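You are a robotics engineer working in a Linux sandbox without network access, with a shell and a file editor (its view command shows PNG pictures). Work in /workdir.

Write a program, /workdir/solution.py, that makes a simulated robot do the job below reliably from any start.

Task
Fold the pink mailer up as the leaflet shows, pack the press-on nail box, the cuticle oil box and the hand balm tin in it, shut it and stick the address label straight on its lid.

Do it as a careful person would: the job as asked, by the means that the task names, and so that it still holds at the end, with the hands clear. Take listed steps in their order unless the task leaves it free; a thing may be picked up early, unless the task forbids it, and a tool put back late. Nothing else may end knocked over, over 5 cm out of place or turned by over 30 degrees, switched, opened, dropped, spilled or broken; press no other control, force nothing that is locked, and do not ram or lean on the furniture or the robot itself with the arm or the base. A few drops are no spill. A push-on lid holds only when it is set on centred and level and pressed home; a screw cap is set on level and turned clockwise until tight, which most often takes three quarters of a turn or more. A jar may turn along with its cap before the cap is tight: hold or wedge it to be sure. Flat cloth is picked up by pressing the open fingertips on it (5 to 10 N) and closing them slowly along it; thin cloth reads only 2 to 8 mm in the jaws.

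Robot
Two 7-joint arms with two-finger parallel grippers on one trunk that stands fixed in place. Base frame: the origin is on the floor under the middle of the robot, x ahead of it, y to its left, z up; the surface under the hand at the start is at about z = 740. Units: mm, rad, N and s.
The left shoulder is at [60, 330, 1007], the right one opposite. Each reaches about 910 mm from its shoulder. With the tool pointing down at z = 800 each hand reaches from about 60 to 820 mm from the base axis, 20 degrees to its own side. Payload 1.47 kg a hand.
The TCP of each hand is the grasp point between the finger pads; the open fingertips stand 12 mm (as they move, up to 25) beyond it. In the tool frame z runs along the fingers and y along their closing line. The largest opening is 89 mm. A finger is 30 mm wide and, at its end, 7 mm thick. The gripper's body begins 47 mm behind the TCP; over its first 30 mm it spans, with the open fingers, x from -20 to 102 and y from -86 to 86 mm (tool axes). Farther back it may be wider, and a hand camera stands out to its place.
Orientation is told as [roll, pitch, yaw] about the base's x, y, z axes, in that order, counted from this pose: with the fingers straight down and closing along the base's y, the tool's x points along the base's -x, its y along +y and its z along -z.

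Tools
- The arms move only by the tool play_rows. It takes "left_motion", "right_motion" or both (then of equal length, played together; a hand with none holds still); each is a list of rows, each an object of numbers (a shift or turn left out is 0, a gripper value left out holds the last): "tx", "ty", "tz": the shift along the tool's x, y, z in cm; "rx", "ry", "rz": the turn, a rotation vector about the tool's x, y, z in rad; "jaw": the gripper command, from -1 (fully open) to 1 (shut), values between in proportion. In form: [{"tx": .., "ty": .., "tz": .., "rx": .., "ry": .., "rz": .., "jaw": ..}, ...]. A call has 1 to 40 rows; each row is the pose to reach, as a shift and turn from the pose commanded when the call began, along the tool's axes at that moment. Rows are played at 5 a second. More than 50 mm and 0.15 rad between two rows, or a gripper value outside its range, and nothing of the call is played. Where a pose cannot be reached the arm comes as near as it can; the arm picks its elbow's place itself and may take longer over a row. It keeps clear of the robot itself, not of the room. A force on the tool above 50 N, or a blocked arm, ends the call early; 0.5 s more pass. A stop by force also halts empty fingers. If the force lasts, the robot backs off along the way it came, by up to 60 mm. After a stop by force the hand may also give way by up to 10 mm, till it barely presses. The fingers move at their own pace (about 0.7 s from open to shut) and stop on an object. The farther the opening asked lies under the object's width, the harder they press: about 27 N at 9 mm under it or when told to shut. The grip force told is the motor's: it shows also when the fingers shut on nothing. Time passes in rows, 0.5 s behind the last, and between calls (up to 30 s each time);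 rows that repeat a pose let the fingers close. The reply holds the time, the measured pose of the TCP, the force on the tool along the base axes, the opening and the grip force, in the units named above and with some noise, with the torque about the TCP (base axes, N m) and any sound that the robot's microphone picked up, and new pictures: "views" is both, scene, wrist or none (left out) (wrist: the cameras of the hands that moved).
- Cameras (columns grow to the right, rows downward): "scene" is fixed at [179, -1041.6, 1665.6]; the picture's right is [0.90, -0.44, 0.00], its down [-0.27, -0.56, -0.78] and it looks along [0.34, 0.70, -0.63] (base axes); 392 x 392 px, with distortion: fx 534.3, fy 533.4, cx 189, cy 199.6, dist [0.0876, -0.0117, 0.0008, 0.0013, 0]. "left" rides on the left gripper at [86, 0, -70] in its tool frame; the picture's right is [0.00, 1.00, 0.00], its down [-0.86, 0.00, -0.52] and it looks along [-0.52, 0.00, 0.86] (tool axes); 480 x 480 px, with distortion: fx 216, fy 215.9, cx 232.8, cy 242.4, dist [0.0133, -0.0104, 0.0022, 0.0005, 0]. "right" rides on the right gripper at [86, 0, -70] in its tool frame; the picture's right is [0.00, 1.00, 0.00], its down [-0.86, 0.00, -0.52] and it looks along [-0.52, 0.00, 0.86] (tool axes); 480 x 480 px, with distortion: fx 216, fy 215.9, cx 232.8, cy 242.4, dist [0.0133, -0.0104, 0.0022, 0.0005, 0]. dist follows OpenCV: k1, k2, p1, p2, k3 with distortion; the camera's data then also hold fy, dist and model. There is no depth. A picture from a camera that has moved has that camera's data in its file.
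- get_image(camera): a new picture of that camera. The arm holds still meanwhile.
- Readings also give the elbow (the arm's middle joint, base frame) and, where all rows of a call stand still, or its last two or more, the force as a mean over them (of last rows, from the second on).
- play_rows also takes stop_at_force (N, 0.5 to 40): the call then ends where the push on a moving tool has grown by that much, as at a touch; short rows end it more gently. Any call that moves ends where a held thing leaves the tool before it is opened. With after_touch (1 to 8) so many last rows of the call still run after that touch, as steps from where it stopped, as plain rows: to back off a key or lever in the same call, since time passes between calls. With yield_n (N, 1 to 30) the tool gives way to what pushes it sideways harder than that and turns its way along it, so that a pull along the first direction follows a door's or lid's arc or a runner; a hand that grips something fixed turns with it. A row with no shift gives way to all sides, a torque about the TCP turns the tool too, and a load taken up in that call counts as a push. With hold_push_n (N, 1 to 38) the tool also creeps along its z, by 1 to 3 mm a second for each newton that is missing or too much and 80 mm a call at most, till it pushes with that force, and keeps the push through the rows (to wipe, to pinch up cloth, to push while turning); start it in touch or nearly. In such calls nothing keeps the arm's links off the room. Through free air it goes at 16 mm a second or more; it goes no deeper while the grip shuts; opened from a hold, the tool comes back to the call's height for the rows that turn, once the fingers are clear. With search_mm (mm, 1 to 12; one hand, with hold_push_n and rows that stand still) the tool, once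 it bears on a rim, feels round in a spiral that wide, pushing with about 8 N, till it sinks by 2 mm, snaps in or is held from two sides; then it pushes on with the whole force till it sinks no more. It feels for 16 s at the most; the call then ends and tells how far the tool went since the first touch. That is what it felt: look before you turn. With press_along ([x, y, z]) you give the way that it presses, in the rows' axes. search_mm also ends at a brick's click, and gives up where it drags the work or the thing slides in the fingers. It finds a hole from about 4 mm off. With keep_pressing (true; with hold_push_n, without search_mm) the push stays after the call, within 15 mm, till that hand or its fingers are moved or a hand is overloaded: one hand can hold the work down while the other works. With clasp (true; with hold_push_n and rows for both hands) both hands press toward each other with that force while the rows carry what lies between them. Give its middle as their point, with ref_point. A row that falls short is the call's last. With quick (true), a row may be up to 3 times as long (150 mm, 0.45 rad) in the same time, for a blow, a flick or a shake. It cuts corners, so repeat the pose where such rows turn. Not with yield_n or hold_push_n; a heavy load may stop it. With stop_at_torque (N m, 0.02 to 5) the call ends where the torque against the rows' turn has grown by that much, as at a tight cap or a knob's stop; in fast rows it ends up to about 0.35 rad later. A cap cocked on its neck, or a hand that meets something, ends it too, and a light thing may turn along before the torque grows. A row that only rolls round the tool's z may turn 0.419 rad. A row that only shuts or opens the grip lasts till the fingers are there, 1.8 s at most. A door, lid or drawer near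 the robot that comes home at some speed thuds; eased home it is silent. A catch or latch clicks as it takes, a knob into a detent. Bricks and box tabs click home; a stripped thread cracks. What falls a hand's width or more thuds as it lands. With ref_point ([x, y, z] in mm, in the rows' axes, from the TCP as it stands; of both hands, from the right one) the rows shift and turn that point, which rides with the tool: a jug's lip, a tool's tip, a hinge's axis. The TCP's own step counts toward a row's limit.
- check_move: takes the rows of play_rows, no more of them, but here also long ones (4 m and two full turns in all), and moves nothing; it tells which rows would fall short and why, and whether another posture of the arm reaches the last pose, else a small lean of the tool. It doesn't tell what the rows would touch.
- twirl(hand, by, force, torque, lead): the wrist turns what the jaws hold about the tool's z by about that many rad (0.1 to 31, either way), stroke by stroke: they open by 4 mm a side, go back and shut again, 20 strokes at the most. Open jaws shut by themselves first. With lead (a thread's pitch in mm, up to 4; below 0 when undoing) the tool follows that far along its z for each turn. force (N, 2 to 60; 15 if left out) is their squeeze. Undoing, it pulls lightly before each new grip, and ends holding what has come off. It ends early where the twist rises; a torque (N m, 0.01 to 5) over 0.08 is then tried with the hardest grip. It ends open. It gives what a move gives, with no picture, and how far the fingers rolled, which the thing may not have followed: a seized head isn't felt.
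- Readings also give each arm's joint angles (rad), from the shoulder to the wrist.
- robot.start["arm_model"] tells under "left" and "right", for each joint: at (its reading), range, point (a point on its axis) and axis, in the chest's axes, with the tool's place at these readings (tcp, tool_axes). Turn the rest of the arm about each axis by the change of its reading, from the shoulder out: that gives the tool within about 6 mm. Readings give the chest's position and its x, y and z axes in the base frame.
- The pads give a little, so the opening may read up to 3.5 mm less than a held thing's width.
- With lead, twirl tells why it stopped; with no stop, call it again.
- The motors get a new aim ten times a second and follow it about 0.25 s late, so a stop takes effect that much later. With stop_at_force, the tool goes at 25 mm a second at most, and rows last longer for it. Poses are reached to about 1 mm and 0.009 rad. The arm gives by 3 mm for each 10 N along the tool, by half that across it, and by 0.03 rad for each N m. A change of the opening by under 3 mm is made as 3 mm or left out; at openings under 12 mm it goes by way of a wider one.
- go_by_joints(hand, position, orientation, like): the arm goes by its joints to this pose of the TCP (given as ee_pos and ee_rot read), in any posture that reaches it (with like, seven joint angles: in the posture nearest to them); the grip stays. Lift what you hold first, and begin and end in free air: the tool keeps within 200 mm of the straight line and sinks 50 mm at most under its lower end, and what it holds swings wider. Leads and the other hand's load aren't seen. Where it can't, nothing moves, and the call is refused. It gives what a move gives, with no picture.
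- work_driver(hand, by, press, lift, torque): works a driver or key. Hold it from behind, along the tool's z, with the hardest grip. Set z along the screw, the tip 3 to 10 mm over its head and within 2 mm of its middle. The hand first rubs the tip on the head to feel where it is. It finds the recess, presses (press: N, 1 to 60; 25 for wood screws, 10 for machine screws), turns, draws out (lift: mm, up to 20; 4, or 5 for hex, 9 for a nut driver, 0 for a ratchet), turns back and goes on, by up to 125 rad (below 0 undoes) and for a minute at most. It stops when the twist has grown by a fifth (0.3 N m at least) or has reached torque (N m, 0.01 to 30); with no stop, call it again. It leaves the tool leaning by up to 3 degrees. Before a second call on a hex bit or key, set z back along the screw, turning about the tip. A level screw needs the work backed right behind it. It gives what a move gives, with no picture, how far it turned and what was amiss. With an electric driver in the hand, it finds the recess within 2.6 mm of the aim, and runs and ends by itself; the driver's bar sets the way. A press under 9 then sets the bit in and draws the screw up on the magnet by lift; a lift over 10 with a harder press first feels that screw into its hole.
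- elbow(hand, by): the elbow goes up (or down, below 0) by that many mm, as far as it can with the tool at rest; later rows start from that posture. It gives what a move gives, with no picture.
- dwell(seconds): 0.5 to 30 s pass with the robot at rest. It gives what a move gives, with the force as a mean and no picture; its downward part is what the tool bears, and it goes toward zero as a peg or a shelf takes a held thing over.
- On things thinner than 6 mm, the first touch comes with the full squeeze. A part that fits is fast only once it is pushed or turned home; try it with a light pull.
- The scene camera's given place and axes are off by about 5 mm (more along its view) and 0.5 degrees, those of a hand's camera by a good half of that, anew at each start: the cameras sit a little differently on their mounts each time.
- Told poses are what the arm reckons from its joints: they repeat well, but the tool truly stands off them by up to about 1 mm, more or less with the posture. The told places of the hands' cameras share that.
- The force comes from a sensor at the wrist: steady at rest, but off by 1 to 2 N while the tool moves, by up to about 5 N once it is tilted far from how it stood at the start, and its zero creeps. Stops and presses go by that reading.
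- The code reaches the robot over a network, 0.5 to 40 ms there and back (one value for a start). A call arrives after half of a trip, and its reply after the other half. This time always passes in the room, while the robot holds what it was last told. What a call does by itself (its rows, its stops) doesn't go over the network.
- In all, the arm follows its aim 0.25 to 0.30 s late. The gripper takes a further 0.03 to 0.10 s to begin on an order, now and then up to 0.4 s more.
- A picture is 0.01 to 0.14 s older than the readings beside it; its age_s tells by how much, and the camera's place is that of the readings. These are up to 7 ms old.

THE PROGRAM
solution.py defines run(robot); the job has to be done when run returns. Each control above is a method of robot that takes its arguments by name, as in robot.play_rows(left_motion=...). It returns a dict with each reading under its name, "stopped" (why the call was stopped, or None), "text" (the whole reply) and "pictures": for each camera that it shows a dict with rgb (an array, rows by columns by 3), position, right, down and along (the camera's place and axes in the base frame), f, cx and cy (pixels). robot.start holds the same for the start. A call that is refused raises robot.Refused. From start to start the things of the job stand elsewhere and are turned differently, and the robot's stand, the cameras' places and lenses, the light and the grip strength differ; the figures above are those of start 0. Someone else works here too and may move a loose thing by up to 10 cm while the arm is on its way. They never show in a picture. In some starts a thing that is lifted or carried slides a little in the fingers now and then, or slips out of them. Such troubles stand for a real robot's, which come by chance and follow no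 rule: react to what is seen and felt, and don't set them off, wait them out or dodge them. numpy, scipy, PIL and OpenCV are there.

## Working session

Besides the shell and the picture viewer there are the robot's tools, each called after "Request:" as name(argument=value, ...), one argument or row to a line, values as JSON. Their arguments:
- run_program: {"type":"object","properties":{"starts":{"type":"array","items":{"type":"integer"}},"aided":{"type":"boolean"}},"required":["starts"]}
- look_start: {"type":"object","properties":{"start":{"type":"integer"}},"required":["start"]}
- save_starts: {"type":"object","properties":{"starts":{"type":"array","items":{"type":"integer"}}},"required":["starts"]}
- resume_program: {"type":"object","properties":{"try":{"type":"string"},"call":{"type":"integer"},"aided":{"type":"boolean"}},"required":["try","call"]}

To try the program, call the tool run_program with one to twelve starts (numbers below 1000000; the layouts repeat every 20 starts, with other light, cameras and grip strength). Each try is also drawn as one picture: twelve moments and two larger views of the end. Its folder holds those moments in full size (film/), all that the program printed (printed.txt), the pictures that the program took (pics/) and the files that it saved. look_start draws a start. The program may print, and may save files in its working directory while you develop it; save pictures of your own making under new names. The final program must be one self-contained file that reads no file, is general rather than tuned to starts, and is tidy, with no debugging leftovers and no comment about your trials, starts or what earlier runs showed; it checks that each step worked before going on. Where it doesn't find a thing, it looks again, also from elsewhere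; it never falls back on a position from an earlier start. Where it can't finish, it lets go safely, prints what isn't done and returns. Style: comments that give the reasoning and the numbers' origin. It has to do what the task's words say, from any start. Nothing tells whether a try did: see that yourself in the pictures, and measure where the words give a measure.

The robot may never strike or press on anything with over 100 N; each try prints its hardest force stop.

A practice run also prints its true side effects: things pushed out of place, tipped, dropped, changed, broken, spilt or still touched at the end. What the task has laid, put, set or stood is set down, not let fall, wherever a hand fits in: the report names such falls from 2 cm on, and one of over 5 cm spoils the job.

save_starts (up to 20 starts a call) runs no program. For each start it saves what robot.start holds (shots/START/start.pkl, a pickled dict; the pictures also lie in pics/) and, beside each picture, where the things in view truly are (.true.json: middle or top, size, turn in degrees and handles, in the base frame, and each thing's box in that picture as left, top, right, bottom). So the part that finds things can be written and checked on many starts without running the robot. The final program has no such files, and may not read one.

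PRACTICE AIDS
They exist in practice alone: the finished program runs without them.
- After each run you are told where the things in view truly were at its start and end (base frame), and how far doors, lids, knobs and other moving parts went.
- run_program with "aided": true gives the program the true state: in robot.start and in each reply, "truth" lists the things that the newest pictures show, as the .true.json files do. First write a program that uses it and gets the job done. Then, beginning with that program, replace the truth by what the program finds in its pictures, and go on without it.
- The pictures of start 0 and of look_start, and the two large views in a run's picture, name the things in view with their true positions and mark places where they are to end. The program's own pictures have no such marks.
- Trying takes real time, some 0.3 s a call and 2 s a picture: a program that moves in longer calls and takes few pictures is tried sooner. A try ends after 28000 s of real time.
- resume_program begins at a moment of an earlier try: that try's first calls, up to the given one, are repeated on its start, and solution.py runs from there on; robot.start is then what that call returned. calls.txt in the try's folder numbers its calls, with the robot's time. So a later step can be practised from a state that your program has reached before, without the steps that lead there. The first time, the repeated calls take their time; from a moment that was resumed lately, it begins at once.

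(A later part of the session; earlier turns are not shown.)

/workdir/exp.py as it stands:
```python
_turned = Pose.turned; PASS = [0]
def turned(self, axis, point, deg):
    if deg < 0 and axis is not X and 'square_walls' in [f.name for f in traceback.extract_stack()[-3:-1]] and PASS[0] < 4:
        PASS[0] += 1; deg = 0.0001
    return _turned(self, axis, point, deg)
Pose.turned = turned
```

```bash
cd /workdir; ls; wc -l src/*.py; cat mk.py
```

```text
cam.py
crop.py
cum.py
dev.py
dry.py
dry.sh
drysum.py
dv.py
edges.json
edges.py
exp.py
f.sh
geo.py
goods_in.py
jm.py
kin.py
lc.py
lg.sh
lib0.py
m_exp.py
m_exp_full.py
m_fw.py
m_label_exp.py
m_survey.py
mk.py
mont.py
ov.py
pic.py
pics
pr.sh
rolls.py
runs
shots
side2d.py
solution.py
sq.py
src
src_071
src_074
start0
sub_helpers.py
t_afresh.py
t_edge.py
truth.py
v
x_cal.py
zoom.py
  284 src/a_base.py
  213 src/b_vision.py
   98 src/c_models.py
  179 src/d_bench.py
  370 src/e_fold.py
  141 src/f_pack.py
  173 src/g_shut.py
  125 src/h_label.py
   39 src/y_main.py
   79 src/z_dev.py
 1701 total
import sys,glob,pickle
# mk.py [final] | [last=N] [try step]
a=sys.argv[1:]
parts=sorted(glob.glob('/workdir/src/[a-y]_*.py')); s=''.join(open(f).read() for f in parts)
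if a[:1]!=['final']:
    d=open('/workdir/src/z_dev.py').read()
    for x in [x for x in a if x.startswith('last=')]: d=d.replace('LAST = None','LAST = '+x[5:]); a.remove(x)
    if 'exp' in a: a.remove('exp'); d=d.replace('_run = run\n',open('/workdir/exp.py').read()+'_run = run\n')
    if a:
        run=sorted(glob.glob('/workdir/runs/%s*'%a[0]))[-1]; st=pickle.load(open(run+'/states.pkl','rb'))[int(a[1])]
        d=d.replace('#RESUME','RESUME = %r'%st); print(run,'call',pickle.loads(st)[1])
    s+=d
open('/workdir/solution.py','w').write(s); compile(s,'s','exec')
```

```bash
cd /workdir; cat src/a_base.py src/b_vision.py
```

```text
import re
from contextlib import suppress
from typing import NamedTuple, Optional

import cv2
import numpy as np
from scipy.spatial.transform import Rotation

X, Y, Z = np.eye(3)
LEFT, RIGHT = -1, 1                      # a side is also the sign of u on that side of the mailer
NAME = {LEFT: "left", RIGHT: "right"}


class Trouble(Exception):
    """A step did not work and there is no way left to mend it."""


class Slipped(Trouble):
    """What was being carried has left the fingers."""

    def __init__(self):
        super().__init__("the thing in the hand slipped out")


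# ---------------------------------------------------------------- geometry

def vec(*parts):
    return np.array(parts, float)


def unit(v):
    return np.asarray(v, float) / np.linalg.norm(v)


def cos_sin(deg):
    return np.cos(np.radians(deg)), np.sin(np.radians(deg))


def rot(axis, deg):
    return cv2.Rodrigues(unit(axis) * np.radians(deg))[0]


def rotvec(R):
    return Rotation.from_matrix(R).as_rotvec()


def aim(along, camera_side):
    """Tool axes with the fingers pointing `along` and the camera towards `camera_side`."""
    z = unit(along)
    x = unit(camera_side - z * (z @ camera_side))
    return np.c_[x, np.cross(z, x), z]


DOWN = aim(-Z, -X)                       # the orientation that the robot calls [0, 0, 0]
OPEN = 89.0
WRIST = 247.0                            # from the TCP back to the wrist
REACH = 340.0, 680.0                     # from the shoulder to the wrist, with a margin to both ends


def upright(side, yaw):
    """Fingers down, with the camera towards the robot (0), the other hand (90) or outwards (270)."""
    return rot(Z, -side * yaw) @ DOWN


def tip_length(gap):
    """How far the fingertips stand beyond the TCP: they swing on 58.8 mm links, 25 at the most."""
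    return 25.0 - 58.8 + np.sqrt(58.8 ** 2 - (gap / 2 - 8) ** 2)


class Pose(NamedTuple):
    """A pose of the TCP and the opening to ask for (None leaves the fingers alone)."""
    p: np.ndarray
    R: np.ndarray
    gap: Optional[float] = None

    def shifted(self, by):
        return self._replace(p=self.p + by)

    def raised(self, mm):
        return self.shifted(Z * mm)

    def backed(self, mm):
        return self.shifted(-self.R[:, 2] * mm)

    def opened(self, gap):
        return self._replace(gap=gap)

    def turned(self, axis, point, deg):
        R = rot(axis, deg)
        return Pose(point + R @ (self.p - point), R @ self.R, self.gap)


def tips_at(point, R, gap):
    """The pose that puts the middle between the fingertips at `point`."""
    return Pose(np.asarray(point, float) - R[:, 2] * tip_length(gap), R, gap)


class Frame:
    """A level frame: origin and turn about the vertical. Calling it maps a pose to the base."""

    def __init__(self, origin, yaw):
        self.origin, self.yaw, self.R = np.asarray(origin, float), float(yaw), rot(Z, yaw)

    def __call__(self, pose):
        return Pose(self.origin + self.R @ pose.p, self.R @ pose.R, pose.gap)

    def local(self, pose):
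        return Pose(self.R.T @ (pose.p - self.origin), self.R.T @ pose.R, pose.gap)

    def point(self, *uvw):
        return self.origin + self.R @ vec(*uvw)

    def way(self, *uvw):
        return self.R @ vec(*uvw)


def between(keys, steps):
    """The rows of `keys` with `steps` equal steps from each to the next, without the first."""
    keys = np.array(keys, float)
    return [a + (b - a) * (i + 1) / steps for a, b in zip(keys, keys[1:]) for i in range(steps)]


# ---------------------------------------------------------------- the arms

class Arms:
    """Both arms, driven by absolute poses. Paths and goals are dicts keyed by side."""

    ROW_MM, ROW_RAD = 48.0, 0.145        # just inside what play_rows allows between two rows

    def __init__(self, robot):
        self.robot, self.reply, self.heard, self.carrying = robot, robot.start, "", None
        self.at = {side: self.measured(side) for side in NAME}
        chest, axes = vec(*robot.start["chest position"]), np.array(robot.start["chest axes"])
        self.shoulder = {side: chest + robot.start["arm_model"][NAME[side]]["point"][1] @ axes for side in NAME}

    def reading(self, side, what):
        return np.array(self.reply[f"{NAME[side]}_{what}"], float)

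    def measured(self, side):
        R = Rotation.from_euler("xyz", self.reading(side, "ee_rot")).as_matrix() @ DOWN
        return Pose(self.reading(side, "ee_pos"), R)

    def gap(self, side):
        return float(self.reading(side, "grip_width"))

    def take(self, reply):
        self.reply = reply
        self.heard += " ".join(line for line in reply["text"].split("\n") if "heard" in line)

    def rows(self, side, poses):
        start, rows = self.at[side], []
        for pose in poses:
            numbers = np.r_[start.R.T @ (pose.p - start.p) / 10, rotvec(start.R.T @ pose.R)]
            rows.append(dict(zip(("tx", "ty", "tz", "rx", "ry", "rz"), map(float, numbers))))
            if pose.gap is not None:
                rows[-1]["jaw"] = float(np.clip(1 - 2 * pose.gap / OPEN, -1, 1))
        return rows

    def subdivided(self, paths, mm, rad):
        out = {side: [self.at[side]] for side in paths}
        for goals in zip(*paths.values()):
            legs = [(out[side], out[side][-1], goal, rotvec(out[side][-1].R.T @ goal.R))
                    for side, goal in zip(paths, goals)]
            n = max(max(np.linalg.norm(b.p - a.p) / mm, np.linalg.norm(turn) / rad, 1)
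                    for _, a, b, turn in legs)
            n = int(np.ceil(n))
            for path, a, b, turn in legs:
                path += [Pose(a.p + (b.p - a.p) * t, a.R @ cv2.Rodrigues(turn * t)[0], b.gap)
                         for t in np.arange(1, n + 1) / n]
        return {side: path[1:] for side, path in out.items()}

    def play(self, paths, step=ROW_MM, **options):
        """Follow the paths. Returns True if a touch (stop_at_force) ended them early."""
        paths = self.subdivided(paths, step, self.ROW_RAD)
        while paths:
            part = {side: path[:40] for side, path in paths.items()}
            motions = {f"{NAME[side]}_motion": self.rows(side, path) for side, path in part.items()}
            self.take(self.robot.play_rows(**motions, **options))
            stopped, text = self.reply["stopped"], self.reply["text"]
            short = re.search(r"row (\d+): [^)]*short by ([\d.]+) mm", text)
            for side, path in part.items():
                lost = stopped or short or "hold_push_n" in options
                self.at[side] = self.measured(side) if lost else path[-1].opened(None)
            for side in NAME:
                # A hand that gave way or crept has a new aim; once it is free, that is where it is.
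                free = np.linalg.norm(self.reading(side, "force")) < 3
                if free and np.linalg.norm(self.measured(side).p - self.at[side].p) > 2.5:
                    self.at[side] = self.measured(side)
            done = 40
            if stopped and "held thing left" in stopped and self.carrying:
                raise Slipped()
            elif stopped and "held thing left" in stopped:
                # Card that springs off a finger also counts as a thing leaving the hand.
                done = int(re.search(r"stopped in row (\d+)", text).group(1)) - 1
            elif stopped and "stop_at_force" in options:
                return True
            elif stopped:
                raise Trouble(f"a move was stopped: {stopped}")
            elif short and float(short.group(2)) > 15:
                raise Trouble("a pose was out of reach")
            elif short:
                done = int(short.group(1))               # a row that falls short ends the call
            paths = {side: path[done:] for side, path in paths.items() if path[done:]}
            paths = paths and self.subdivided(paths, self.ROW_MM, self.ROW_RAD)
        return False

    def move(self, side, *poses, **options):
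        return self.play({side: poses}, **options)

    def grip(self, side, gap, rows=5):
        """Work the fingers in place and tell the opening at which they end."""
        self.move(side, *[self.at[side].opened(gap)] * rows)
        return self.gap(side)

    @staticmethod
    def lean_and_yaw(R, near):
        """Split an orientation into a lean from the vertical and the yaw nearest to `near`."""
        axis = np.cross(-Z, R[:, 2])
        lean = axis / max(np.linalg.norm(axis), 1e-9) * np.arctan2(np.linalg.norm(axis), -R[2, 2])
        level = cv2.Rodrigues(-lean)[0] @ R @ DOWN.T
        return lean, near + (np.degrees(np.arctan2(level[1, 0], level[0, 0])) - near + 180) % 360 - 180

    def fly(self, goals):
        """Go straight through free air, turning the way round that keeps the wrist off its stop.
        The last joint is at its middle with the camera pointing away from the shoulder, which over
        the table is a yaw of about 150 degrees for the left hand and -150 for the right."""
        ends = {}
        for side, goal in goals.items():
            ends[side] = (self.at[side], *self.lean_and_yaw(self.at[side].R, -side * self.yaw(side)),
                          goal, *self.lean_and_yaw(goal.R, -side * 150))
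        n = max(max(np.linalg.norm(b.p - a.p) / 45, 1,
                    np.hypot(np.linalg.norm(lean1 - lean0), np.radians(yaw1 - yaw0)) / 0.135)
                for a, lean0, yaw0, b, lean1, yaw1 in ends.values())
        n = int(np.ceil(n))
        self.play({side: [Pose(a.p + (b.p - a.p) * t,
                               cv2.Rodrigues(lean0 + (lean1 - lean0) * t)[0]
                               @ rot(Z, yaw0 + (yaw1 - yaw0) * t) @ DOWN, b.gap)
                          for t in np.arange(1, n + 1) / n]
                   for side, (a, lean0, yaw0, b, lean1, yaw1) in ends.items()})

    def yaw(self, side):
        """The hand's yaw, counted as in `upright`."""
        wrist = np.degrees(self.reading(side, "joint angles")[6])
        return -side * self.lean_and_yaw(self.at[side].R, -side * (150 + wrist))[1]

    def in_order(self, side, spread):
        """Rows drag the upper arm round, in the end against its stops. The elbow belongs over the line
        to the hand, or `spread` 35 degrees outwards, which the wrist needs to lean out with its camera
        towards the robot."""
        angles = np.degrees(self.reading(side, "joint angles"))
        return abs(angles[2] - 90 * spread) < 30 and (angles[1] > 25 or not spread)

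    def turn(self, side, yaw, spread=False):
        """Turn the upright hand in free air, and put the arm in order."""
        p = self.at[side].p
        inwards = side * np.degrees(np.arctan2(*(p - self.shoulder[side])[1::-1]))
        like = vec(inwards, 0, 0, np.degrees(self.reading(side, "joint angles")[3]), 0, 65, inwards + yaw - 180)
        like += spread * vec(-90, 35, 95, 0, -35, 7, 15)
        if not self.in_order(side, spread) or abs(self.yaw(side) - yaw) > 90:
            with suppress(self.robot.Refused):
                self.take(self.robot.go_by_joints(hand=NAME[side], position=p.tolist(), like=np.radians(like).tolist(),
                                                  orientation=[0.0, 0.0, float(np.radians(-side * yaw))]))
                self.at[side] = self.measured(side) if self.reply["stopped"] else Pose(p, upright(side, yaw))
        if abs(self.yaw(side) - yaw) > 1:
            self.fly({side: Pose(p, upright(side, yaw))})

    def eased(self, side, pose):
        """The pose, leant about its fingertips if the arm would be stretched or folded up."""
        to_wrist = pose.backed(WRIST).p - self.shoulder[side]
        excess = np.linalg.norm(to_wrist) - np.clip(np.linalg.norm(to_wrist), *REACH)
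        return pose.turned(np.cross(to_wrist, Z), pose.backed(-tip_length(pose.gap)).p,
                           max(np.degrees(excess / WRIST), -14))

    def press(self, side, newtons, keep=False):
        """Creep straight down until the hand pushes with that force."""
        along = [float(c) for c in self.at[side].R.T @ -Z]
        self.take(self.robot.play_rows(**{f"{NAME[side]}_motion": [{}] * 6}, hold_push_n=newtons,
                                       press_along=along, keep_pressing=keep))
        self.at[side] = self.measured(side)

    def ease(self, side):
        """Give way until the load is gone: the arm yields 0.3 mm/N along the tool, half that across."""
        R = self.at[side].R
        self.move(side, self.at[side].shifted(R @ (R.T @ self.reading(side, "force") * (0.15, 0.15, 0.3))))


# ---------------------------------------------------------------- seeing
# Everything is found the same way. A model is a dict of numbers that a `shape` turns into flat
# faces, with their corners counter-clockwise as seen from outside. It is laid over the hand cameras'
# pictures: first coarsely by its colour, then to a fraction of a pixel by its outline on the table.

class Colour(NamedTuple):
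    """A range of hue in degrees with the least saturation; no hue at all stands for white."""
    low: Optional[float] = None
    high: Optional[float] = None
    saturation: float = 0.0


WOOD, WHITE = Colour(18, 37, 0.3), Colour()
PINK, PURPLE = Colour(-18, 17, 0.16), Colour(-110, -35, 0.22)
YELLOW, TEAL = Colour(36, 60, 0.52), Colour(135, 200, 0.2)


class View:
    """One picture of a hand camera. `mount` is that camera's shift (mm) and turn (degrees) from
    its told place, in its own axes; all views of one camera share the array."""

    def __init__(self, picture, mount):
        self.camera, self.mount = picture, mount
        self.position = np.asarray(picture["position"], float)
        self.axes = np.array([picture["right"], picture["down"], picture["along"]], float)
        self.rgb = cv2.GaussianBlur(np.asarray(picture["rgb"], np.float32), (0, 0), 0.7)
        self.rgb[int(picture["cy"] + 0.69 * picture["f"]):] = 1     # the gripper's own white body
        r, g, b = self.rgb.transpose(2, 0, 1)
        self.chroma = r - (g + b) / 2 + 0.866j * (g - b)
        self.hue = np.degrees(np.angle(self.chroma))
        self.value = self.rgb.max(2)
        self.saturation = 1 - self.rgb.min(2) / np.maximum(self.value, 1)

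    def mask(self, colour):
        if colour.low is None:
            return (self.saturation < 0.24) & (self.value > 0.62 * np.percentile(self.value, 99.5))
        return (((self.hue - colour.low) % 360 < colour.high - colour.low)
                & (self.saturation > colour.saturation) & (self.value > 50))

    def votes(self, colour):
        """1 on the colour, -1 on the table, 0 on whatever may hide either."""
        return np.where(self.mask(colour), 1.0, -1.0 * self.mask(WOOD))

    def contrast(self, colour, region):
        """A picture that is low on the thing and high beside it. For a coloured thing it is the
        part of each pixel's colour across the thing's own hue: zero on the thing, on its grey cut
        edges and under glare, whatever the light."""
        if colour.low is None:
            return -self.rgb[..., 2]
        own = np.angle(self.chroma[region].sum())
        return (self.chroma * np.exp(-1j * own)).imag * np.sign(np.sin(np.radians(28) - own))

    def project(self, points):
        q = (points - self.position) @ self.axes.T
        q = q @ cv2.Rodrigues(np.radians(self.mount[3:]))[0].T + self.mount[:3]
        x, y = (q[:, :2] / np.maximum(q[:, 2:], 15)).T
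        k1, k2, p1, p2, k3 = self.camera["dist"]
        r2 = np.minimum(x * x + y * y, 2.5)              # the lens formula holds only in the picture
        radial = 1 + r2 * (k1 + r2 * (k2 + r2 * k3))
        xc, yc = np.clip(x, -1.3, 1.3), np.clip(y, -1.3, 1.3)
        xd = x * radial + 2 * p1 * xc * yc + p2 * (r2 + 2 * xc * xc)
        yd = y * radial + 2 * p2 * xc * yc + p1 * (r2 + 2 * yc * yc)
        f = self.camera["f"]
        return np.c_[f * xd + self.camera["cx"], self.camera.get("fy", f) * yd + self.camera["cy"]]

    def on_plane(self, image, centre, height, half, cell):
        """`image` as it lies on a level plane: rows along x, columns along y, 0 where unseen."""
        steps = np.arange(-half, half + 1) * cell
        x, y = np.meshgrid(centre[0] + steps, centre[1] + steps, indexing="ij")
        points = np.c_[x.ravel(), y.ravel(), np.full(x.size, height)]
        return sample(image, self.project(points).reshape(*x.shape, 2))

    def sees(self, face):
        return np.cross(face, np.roll(face, -1, 0)).sum(0) @ (self.position - face[0]) > 0

    def silhouette(self, faces):
        mask = np.zeros(self.value.shape, np.uint8)
        for face in filter(self.sees, faces):
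            cv2.fillPoly(mask, [np.round(self.project(face) * 16).astype(np.int32)], 1, shift=4)
        return mask


def sample(image, pixels):
    pixels = pixels.astype(np.float32)
    return cv2.remap(image.astype(np.float32), pixels[..., 0], pixels[..., 1], cv2.INTER_LINEAR)


def search(views, shape, model, colour, height, span, yaws, cell=3.0):
    """Slide and turn the model over the plane at `height`. Returns the best model and its score:
    1 if the colour fills its silhouette and there is none around it."""
    centre, best = (model["x"], model["y"]), (-1.0, model)
    corners = np.vstack(shape(model))
    own = int((np.hypot(*(corners[:, :2] - centre).T).max() + 25) / cell)
    half = own + int(span / cell)
    votes = np.array([view.on_plane(view.votes(colour), centre, height, half, cell) for view in views])
    seen = votes.sum(0) / np.maximum(np.abs(votes).sum(0), len(views) ** 0.5)
    eye = views[0].position
    for yaw in yaws:
        inside = np.zeros((2 * own + 1, 2 * own + 1), np.uint8)
        for face in shape({**model, "yaw": yaw}):
            flat = eye + (face - eye) * ((height - eye[2]) / np.minimum(face[:, 2:] - eye[2], -20))
            cv2.fillPoly(inside, [np.round((flat[:, :2] - centre) / cell + own)[:, ::-1].astype(np.int32)], 1)
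        ring = cv2.dilate(inside, np.ones((9, 9), np.uint8)) - inside
        weights = (inside / inside.sum() - ring / ring.sum()).astype(np.float32) / 2
        _, score, _, (j, i) = cv2.minMaxLoc(cv2.matchTemplate(seen, weights, cv2.TM_CCORR))
        if score > best[0]:
            best = score, {**model, "yaw": yaw, "x": centre[0] + (i + own - half) * cell,
                           "y": centre[1] + (j + own - half) * cell}
    return best[1], best[0]


def edge_points(faces, spacing):
    """Points along all edges, as a matrix that makes them from the corners, and one for the edges."""
    rows, first = [], 0
    for face in faces:
        for i, length in enumerate(np.linalg.norm(np.roll(face, -1, 0) - face, axis=1)):
            n = int(length / spacing + 0.7)
            rows += [(first + i, first + (i + 1) % len(face), (k + 0.5) / n) for k in range(n)]
        first += len(face)
    a, b, t = np.array(rows).T
    start, end = np.eye(first)[a.astype(int)], np.eye(first)[b.astype(int)]
    return start + (end - start) * t[:, None], end - start


def find_outline(view, faces, mix, edges, colour, reach):
    """Look up to `reach` pixels to both sides of the model's outline for the true one. Returns which
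    edge points have a match, the outward normals and the matches in the picture."""
    corners = np.vstack(faces)
    points = mix @ corners
    pixels = view.project(points)
    along = view.project(points + 0.01 * edges @ corners) - pixels
    normals = along[:, ::-1] * (1, -1) / np.maximum(np.linalg.norm(along, axis=1), 1e-9)[:, None]
    silhouette, own = view.silhouette(faces), view.mask(colour)
    cover = sample(silhouette, pixels[:, None] + vec(-1.8, 1.8)[:, None] * normals[:, None])
    normals *= np.where(cover[:, :1] > cover[:, 1:], 1, -1)
    in_sight = mix @ np.repeat([view.sees(face) for face in faces], [len(face) for face in faces]) > 0.5
    in_sight &= (pixels.min(1) > reach + 5) & (pixels.max(1) < len(own) - reach - 5)
    chosen = np.flatnonzero(in_sight & (np.abs(cover[:, 0] - cover[:, 1]) > 0.8))
    if not len(chosen) or not (own & (silhouette > 0)).any():
        return chosen[:0], normals[:0], pixels[:0]
    steps = np.arange(-reach - 6, reach + 6.1, 0.5)
    lines = pixels[chosen, None] + steps[:, None] * normals[chosen, None]
    level = sample(view.contrast(colour, own & (silhouette > 0)), lines)
    inner = sample(own, lines) > 0.5
    outer = sample(~own if colour.low is None else view.mask(WOOD) & ~own, lines) > 0.5

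    def beside(a, by):
        return a[:, 12 + by:len(steps) - 12 + by]

    # An edge has the thing within 6 pixels on one side and the table on the other. The fingers and
    # the other hand are neither, so what they hide drops out.
    rise = (beside(level, 2) - beside(level, -2)) * (beside(outer, 5) & beside(outer, 8)
                                                     & (beside(inner, -5) | beside(inner, -11)))
    peak = rise.argmax(1)
    near = np.take_along_axis(np.gradient(level, axis=1), peak[:, None] + np.arange(8, 17), 1)
    near = np.maximum(near - 0.25 * near.max(1, keepdims=True), 0) + 1e-9
    offset = steps[peak + 12] + near @ np.arange(-4, 5) / near.sum(1) / 2
    found = rise.max(1) > 3
    chosen = chosen[found]
    return chosen, normals[chosen], pixels[chosen] + offset[found, None] * normals[chosen]


def fit(views, shape, model, free, colour, mounts=(), spacing=6.0, reaches=(10, 6, 3, 2, 2)):
    """Fit the numbers named in `free` (name: how far off it may be), and the given camera mounts,
    to the outline. Returns the model and the length of outline, in mm a view, that agrees with it."""
    names = list(free)
    spread = np.r_[list(free.values()), [2, 2, 4, 0.3, 0.3, 0.3] * len(mounts)]
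    prior = np.r_[[model[name] for name in names], np.zeros(6 * len(mounts))]
    x = np.concatenate([prior[:len(names)], *mounts])

    def applied(x):
        for mount, values in zip(mounts, x[len(names):].reshape(-1, 6)):
            mount[:] = values
        return {**model, **dict(zip(names, x))}

    def misses(x):
        corners = np.vstack(shape(applied(x)))
        return np.concatenate([((view.project(mix[chosen] @ corners) - pixels) * normals).sum(1)
                               for view, (chosen, normals, pixels) in zip(views, matches)])

    mix, edges = edge_points(shape(model), spacing)
    for reach in reaches:
        faces = shape(applied(x))
        matches = [find_outline(view, faces, mix, edges, colour, reach) for view in views]
        miss = misses(x)
        slopes = np.array([(misses(x + 0.01 * row) - miss) / 0.01 for row in np.eye(len(x))]).T
        step = np.zeros(len(x))
        for scale in np.linspace(reach, 0.2 * reach + 0.2, 6):
            # Neighbouring points share their errors, so each counts as if 2 pixels uncertain.
            weights = 0.25 / (1 + ((miss + slopes @ step) / scale) ** 2)
            step = -np.linalg.solve(slopes.T * weights @ slopes + np.diag(spread ** -2.0),
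                                    slopes.T @ (weights * miss) + (x - prior) / spread ** 2)
        x = x + step
    agreeing = (np.abs(misses(x)) < 1.0).sum()
    return applied(x), agreeing * spacing / len(views)


def likeness(views, faces, colour):
    """How well a silhouette and the patch of that colour under it agree: 1 at best. Walls in deep
    shade take on the table's colour, so only wood in the light counts against it. White may run on
    into glare or the robot's own arm, so it counts only near by."""
    both = either = 0
    for view in views:
        silhouette, own, wood = view.silhouette(faces) > 0, view.mask(colour), view.mask(WOOD)
        _, patches = cv2.connectedComponents(own.astype(np.uint8))
        own = np.isin(patches, patches[silhouette & own])
        if colour is WHITE:
            own &= cv2.dilate(silhouette.astype(np.uint8), np.ones((11, 11), np.uint8)) > 0
        lit = wood & (view.value > 0.75 * np.median(np.append(view.value[wood], 0)))
        both, either = both + (own & silhouette).sum(), either + (own | silhouette & lit).sum()
    return both / max(either, 1)
```

```bash
cd /workdir; cat src/c_models.py src/d_bench.py
```

```text
# ---------------------------------------------------------------- the things
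# The mailer's frame: origin on the table under the middle of its floor, u to the right, v towards
# the lid, w up. Sizes are those of the flat blank; creases turn about the middle of the card.

CARD = 2.6
MID = CARD / 2
WALL_V, BACK_V, LID_V = 59.0, 118.0, 232.0       # creases: front and back wall, lid, tuck flap
EAR_U, WING_U = 94.8, 87.5                       # creases of the ears and of the lid's wings
OUTER_U, TOP_U, INNER_U = 98.2, 157.4, 164.0     # the three creases of a double side wall
FRONT, BACK = -1, 1                              # the sign of v at that end

EAR = [(EAR_U, 61.2), (147, 61.2), (150, 64), (150, 100.3), (124.5, 113.9), (EAR_U, 116.3)]
WING = [(WING_U, 120), (100, 124), (114, 134), (126.3, 149), (137, 168), (137, 208.7), (WING_U, 226)]
FLAP = [(82.6, LID_V), (82.6, 268), (77, 278.5), (66, 285.5)]
INNER = [(INNER_U, 56.2), (221.3, 53.7), (221.3, 41), (224, 39), (224, 21), (221.3, 19)]
FLAT = {"front": 0.0, "back": 0.0, "lid": 0.0, "flap": 0.0,
        **{(part, side): 0.0 for part in ("front ear", "back ear", "outer", "top", "inner", "wing")
           for side in NAME}}
LOCKED, SPRUNG = (90.0, 87.0, 93.0), (48.0, 45.0, 58.0)      # a rolled side wall that holds, or has let go


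def side_wall(side, angles):
    return {(part, side): deg for part, deg in zip(("outer", "top", "inner"), angles)}


def frame_of(model):
    return Frame((model["x"], model["y"], model["z"]), model["yaw"])


def mailer_shape(model):
    """Both faces of every panel, for a model with the mailer's place and its creases' angles. The
    cut edges are left out: they show the brown flutes and pass for the table."""
    faces = []

    def panel(parent, axis, through, deg, outline):
        R, point = rot(axis, deg), vec(*through, MID)
        placed = parent[0] @ R, parent[0] @ (point - R @ point) + parent[1]
        turn = int(np.sign(cv2.contourArea(np.float32(outline), oriented=True)))
        for w, corners in ((0, outline[::-turn]), (CARD, outline[::turn])):
            faces.append(np.c_[corners, np.full(len(corners), w)] @ placed[0].T + placed[1])
        return placed

    def strip(u0, u1, v0, v1):
        return np.array([(u0, v0), (u1, v0), (u1, v1), (u0, v1)], float)

    frame = frame_of(model)
    floor = panel((frame.R, frame.origin), Z, (0, 0), 0, strip(-OUTER_U, OUTER_U, -WALL_V, WALL_V))
    front = panel(floor, -X, (0, -WALL_V), model["front"], strip(-EAR_U, EAR_U, -BACK_V, -WALL_V))
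    back = panel(floor, X, (0, WALL_V), model["back"], strip(-EAR_U, EAR_U, WALL_V, BACK_V))
    lid = panel(back, X, (0, BACK_V), model["lid"], strip(-WING_U, WING_U, BACK_V, LID_V))
    panel(lid, X, (0, LID_V), model["flap"], np.r_[FLAP, FLAP[::-1] * vec(-1, 1)])
    for s in NAME:
        up, mirror = -s * Y, vec(s, 1)
        outer = panel(floor, up, (s * OUTER_U, 0), model["outer", s], strip(OUTER_U, TOP_U, -60.3, 60.3) * mirror)
        top = panel(outer, up, (s * TOP_U, 0), model["top", s], strip(TOP_U, INNER_U, -56.2, 56.2) * mirror)
        panel(top, up, (s * INNER_U, 0), model["inner", s], np.r_[INNER, INNER[::-1] * vec(1, -1)] * mirror)
        panel(front, up, (s * EAR_U, 0), model["front ear", s], EAR * vec(s, -1))
        panel(back, up, (s * EAR_U, 0), model["back ear", s], EAR * mirror)
        panel(lid, up, (s * WING_U, 0), model["wing", s], WING * mirror)
    return faces


class Block(NamedTuple):
    """A thing that is an upright prism of one colour; its long side is its u axis."""
    name: str
    colour: Colour
    length: float
    width: float
    height: float
    round: bool = False

    def outline(self):
        if self.round:
            return np.c_[cos_sin(np.arange(0, 360, 18))] * self.width / 2
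        return vec((1, 1), (-1, 1), (-1, -1), (1, -1)) * (self.length / 2, self.width / 2)

    def shape(self, model):
        frame = frame_of(model)
        foot = self.outline() @ frame.R[:, :2].T + frame.origin
        top = foot + Z * self.height
        sides = [vec(foot[i - 1], foot[i], top[i], top[i - 1]) for i in range(len(foot))]
        return [top] + (sides if self.height else [])

    def border(self, model):
        """Points all round its top."""
        top = self.shape(model)[0]
        return edge_points([top], 5)[0] @ top


NAILS = Block("press-on nail box", PURPLE, 85, 52, 17)
OIL = Block("cuticle oil box", YELLOW, 80, 26, 20)
TIN = Block("hand balm tin", TEAL, 50, 50, 18, round=True)
GOODS = NAILS, OIL, TIN
LABEL = Block("address label", WHITE, 96, 64, 0)
FEEDER = Block("label feeder", None, 120, 118, 75)
FEEDER_BEHIND = 51.0                             # from the label's middle to the feeder's


# ---------------------------------------------------------------- the bench

# The wrist's yaw, and how far ahead of, beside and above the blank's middle the hands look from.
SURVEY = [(25, 40, 150, 270), (110, 0, 175, 200), (190, -40, 150, 270), (270, 0, 150, 170), (280, 40, 110, 280)]


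class Bench:
    """What is known of the table and the things on it, and the looking that keeps it up to date."""

    def __init__(self, robot):
        self.robot, self.arms = robot, Arms(robot)
        self.mounts = {side: np.zeros(6) for side in NAME}
        # Until the blank has been seen: the middle of the room that both hands reach.
        self.mailer = {**FLAT, "x": 520.0, "y": 0.0, "z": 740.0, "yaw": -90.0}
        self.edge, self.things, self.holder, self.packed = None, {}, None, []

    @property
    def box(self):
        return frame_of(self.mailer)

    def locked(self, side):
        return self.mailer["inner", side] > 90

    def look(self, *sides):
        return [View(self.robot.get_image(camera=NAME[side])["pictures"][NAME[side]], self.mounts[side])
                for side in sides]

    def survey(self):
        """Find the blank, the table's edge and the other things, and calibrate both cameras.
        Seen with the wrist turned four ways and from two heights, the blank's known outline tells
        each camera's error from the blank's own place and from the height of the table."""
        def coarsely(views):
            model, score = search(views, mailer_shape, self.mailer, PINK, self.mailer["z"], 320,
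                                  range(-150, -29, 4), cell=4)
            self.mailer = model if score > 0.6 else self.mailer

        coarsely([View(self.robot.start["pictures"][NAME[side]], self.mounts[side]) for side in NAME])
        missing = ["flat mailer"]
        for extra in (0, 30, 60):
            views, x, y = [], min(self.mailer["x"], 520), np.clip(self.mailer["y"], -120, 120)
            for yaw, ahead, aside, height in SURVEY:
                place = vec(x + ahead, y, self.mailer["z"] + height + extra)
                self.arms.fly({s: Pose(place - s * aside * Y, upright(s, yaw), 60) for s in NAME})
                for side in NAME:
                    self.arms.turn(side, yaw)
                views += self.look(LEFT, RIGHT)
            coarsely(views)
            model, agreeing = fit(views, mailer_shape, self.mailer, dict(x=10, y=10, z=1, yaw=5), PINK,
                                  list(self.mounts.values()))
            if agreeing > 600:
                self.mailer, self.edge = model, table_edge(views, model)
                # The search covers all that the right hand reaches for the label, the left for the goods.
                for block, u in ((LABEL, 320), *((good, -280) for good in GOODS)):
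                    x, y, z = self.box.point(u, 50, FEEDER.height * (block is LABEL))
                    self.things[block] = dict(x=x, y=y, z=z, yaw=-90.0)
                missing = [block.name for block in self.things if not self.find(block, views, 300)]
                if not missing:
                    return
        raise Trouble(f"not found: {', '.join(missing)}")

    def find(self, block, views, span):
        """Look for a thing up to `span` from where it was last seen, and tell if it is there."""
        model = self.things[block]
        yaws = [0] if block.round else range(-180, 0, 10)
        model, _ = search(views, block.shape, model, block.colour, model["z"] + block.height, span, yaws)
        model, agreeing = fit(views, block.shape, model, dict(x=10, y=10, yaw=10), block.colour, spacing=4)
        found = agreeing > 0.3 * block.length and likeness(views, block.shape(model), block.colour) > 0.6
        if found:
            self.things[block] = model
        return found

    def see_mailer(self, sides, angles=None):
        """Measure the mailer's place and the named creases (name: how far off it may be)."""
        views, free = self.look(*sides), {"x": 5, "y": 5, "yaw": 3, **(angles or {})}
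        for attempt in range(3):
            model, agreeing = fit(views, mailer_shape, self.mailer, free, PINK)
            if likeness(views, mailer_shape(model), PINK) > 0.85 and agreeing > 150:
                self.mailer = model
                return views
            # It isn't where it was left: search around, and then once more with new pictures.
            views = self.look(*sides) if attempt else views
            yaws = self.mailer["yaw"] + np.arange(-44, 45, 4)
            self.mailer, _ = search(views[:1], mailer_shape, self.mailer, PINK, self.mailer["z"], 130, yaws)
        raise Trouble("the mailer does not look as it should")

    def see_afresh(self):
        """Measure the mailer without relying on where it was, or on how its walls and lid stood."""
        views, yaws = self.look(LEFT, RIGHT), self.mailer["yaw"] + np.arange(-44, 45, 4)
        for again in range(2):
            for side in NAME:
                if self.mailer["top", side]:
                    self.choose(views, [side_wall(side, LOCKED), side_wall(side, SPRUNG)])
            loose = ["lid"] if self.locked(LEFT) else ["front", "back", "lid"]
            self.try_angles(views, loose * 2)
            if likeness(views, mailer_shape(self.mailer), PINK) < 0.9:
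                self.mailer, _ = search(views[:1], mailer_shape, self.mailer, PINK, self.mailer["z"], 130, yaws)
        self.see_mailer([LEFT, RIGHT], dict.fromkeys(loose, 10))

    def choose(self, views, changes):
        """Make the one of these changes to the mailer's model that the pictures agree with best."""
        self.mailer = max(({**self.mailer, **change} for change in changes),
                          key=lambda model: likeness(views, mailer_shape(model), PINK))

    def try_angles(self, views, names):
        """Find these creases' angles to 10 degrees, one after the other, wherever they stand."""
        for name in names:
            self.choose(views, [{name: float(deg)} for deg in range(90, -11, -10)])

    def clear_hands(self):
        """Set down what is carried, let go of everything and wait beside the mailer."""
        arms, carrier = self.arms, self.arms.carrying
        arms.carrying = self.holder = None
        with suppress(Trouble, self.robot.Refused):
            if carrier:
                arms.move(carrier, arms.at[carrier].raised(self.mailer["z"] - arms.at[carrier].p[2]), stop_at_force=3)
        for side in NAME:
            with suppress(Trouble, self.robot.Refused):
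                if arms.at[side].p[2] < self.mailer["z"] + 190:
                    arms.grip(side, min(arms.gap(side) + 22, OPEN), rows=4)
                    arms.move(side, arms.at[side].backed(70))
                self.hover(side, 270)

    def hover(self, side, yaw, gap=OPEN, spread=False):
        """Wait above the table, well beside the mailer: when the arm is put in order the hand swings
        by up to 90 mm inwards and 50 down, and its camera must still clear the lid."""
        now = self.arms.yaw(side)
        on_the_way = yaw if abs(now - yaw) < 90 else np.clip(now, 25, 280)
        self.arms.fly({side: Pose(self.box.point(side * 290, -30, 255), upright(side, on_the_way), gap)})
        self.arms.turn(side, yaw, spread)

    def inspect(self, side, yaw, angles, spread=False, out=140):
        """Bring that hand's camera close and measure the mailer with both cameras."""
        if abs(self.arms.yaw(side) - yaw) > 45 or not self.arms.in_order(side, spread):
            self.hover(side, yaw, spread=spread)
        self.arms.fly({side: Pose(self.box.point(side * out, -20, 210), upright(side, yaw), OPEN)})
        return self.see_mailer([side, -side], angles)

    def roomiest(self, body, xs, wish, tall=(), low=()):
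        """Where to put the mailer, square to the robot. The rectangles (u0, u1, v0, v1) of its `body`
        must keep off everything on the way there; of the room for the hands, `low` must be clear of
        everything and `tall` of the feeder. A nudge does the goods no harm, so they count less; with
        room to spare, the place nearest to `wish` wins."""
        places = np.stack(np.meshgrid(xs, np.arange(-220, 221, 5.0)), -1).reshape(-1, 2)
        cost = 0.003 * ((places - wish) ** 2).sum(1)
        now, label = self.box, frame_of(self.things[LABEL])
        feeder = dict(zip("xyz", label.point(0, FEEDER_BEHIND, -FEEDER.height)), yaw=label.yaw)
        for block, model in {**self.things, FEEDER: feeder}.items():
            points, depths = block.border(model)[:, :2], []
            for t in (0.25, 0.5, 0.75, 1):
                offsets = points - (now.origin[:2] * (1 - t) + places * t)[:, None]
                u, v = (offsets @ rot(Z, now.yaw * (1 - t) - 90 * t)[:2, :2]).T
                room = [] if t < 1 else [*low] if block in GOODS else [*low, *tall]
                depths += [np.min([u - u0, u1 - u, v - v0, v1 - v], 0).max(0) for u0, u1, v0, v1 in body + room]
            cost += (0.1 if block in GOODS else 1.0) * np.maximum(np.max(depths, 0) + 15, 0) ** 2
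        return Frame((*places[cost.argmin()], self.mailer["z"]), -90)

    def slide(self, side, goal):
        """Slide the mailer to `goal` with the hand that grips it, 1 mm up so that it doesn't bind."""
        pose = goal(self.box.local(self.arms.at[side]))
        self.arms.move(side, self.arms.at[side].raised(1), pose.raised(1), pose, step=20)
        self.mailer.update(x=goal.origin[0], y=goal.origin[1], yaw=goal.yaw)


def table_edge(views, blank):
    """The x of the table's front edge: where, before the blank, the dull floor turns to strongly
    coloured wood. Edges down on the floor shift from view to view, so only this one adds up."""
    centre, half, cell, rise = (blank["x"] - 170, blank["y"]), 100, 2.0, 0
    for view in views:
        wood, colour, pink = (view.on_plane(image, centre, blank["z"], half, cell)
                              for image in (view.mask(WOOD), np.abs(view.chroma), view.mask(PINK)))
        step = (colour[3:] - colour[:-3]) / np.maximum(colour[3:], 30)
        rise += ((step > 0.25) & (wood[3:] > 0.9) & (colour[:-3] > 0) & (pink[:-3] < 0.5)).sum(1) * cell
    best = rise.argmax()
    near = np.abs(np.arange(len(rise)) - best) < 5
    if rise[best] < max(500, 1.5 * rise[~near].max()):
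        raise Trouble("the table's edge was not found")
    return float(centre[0] + (np.average(np.flatnonzero(near), weights=rise[near]) + 1.5 - half) * cell)
```

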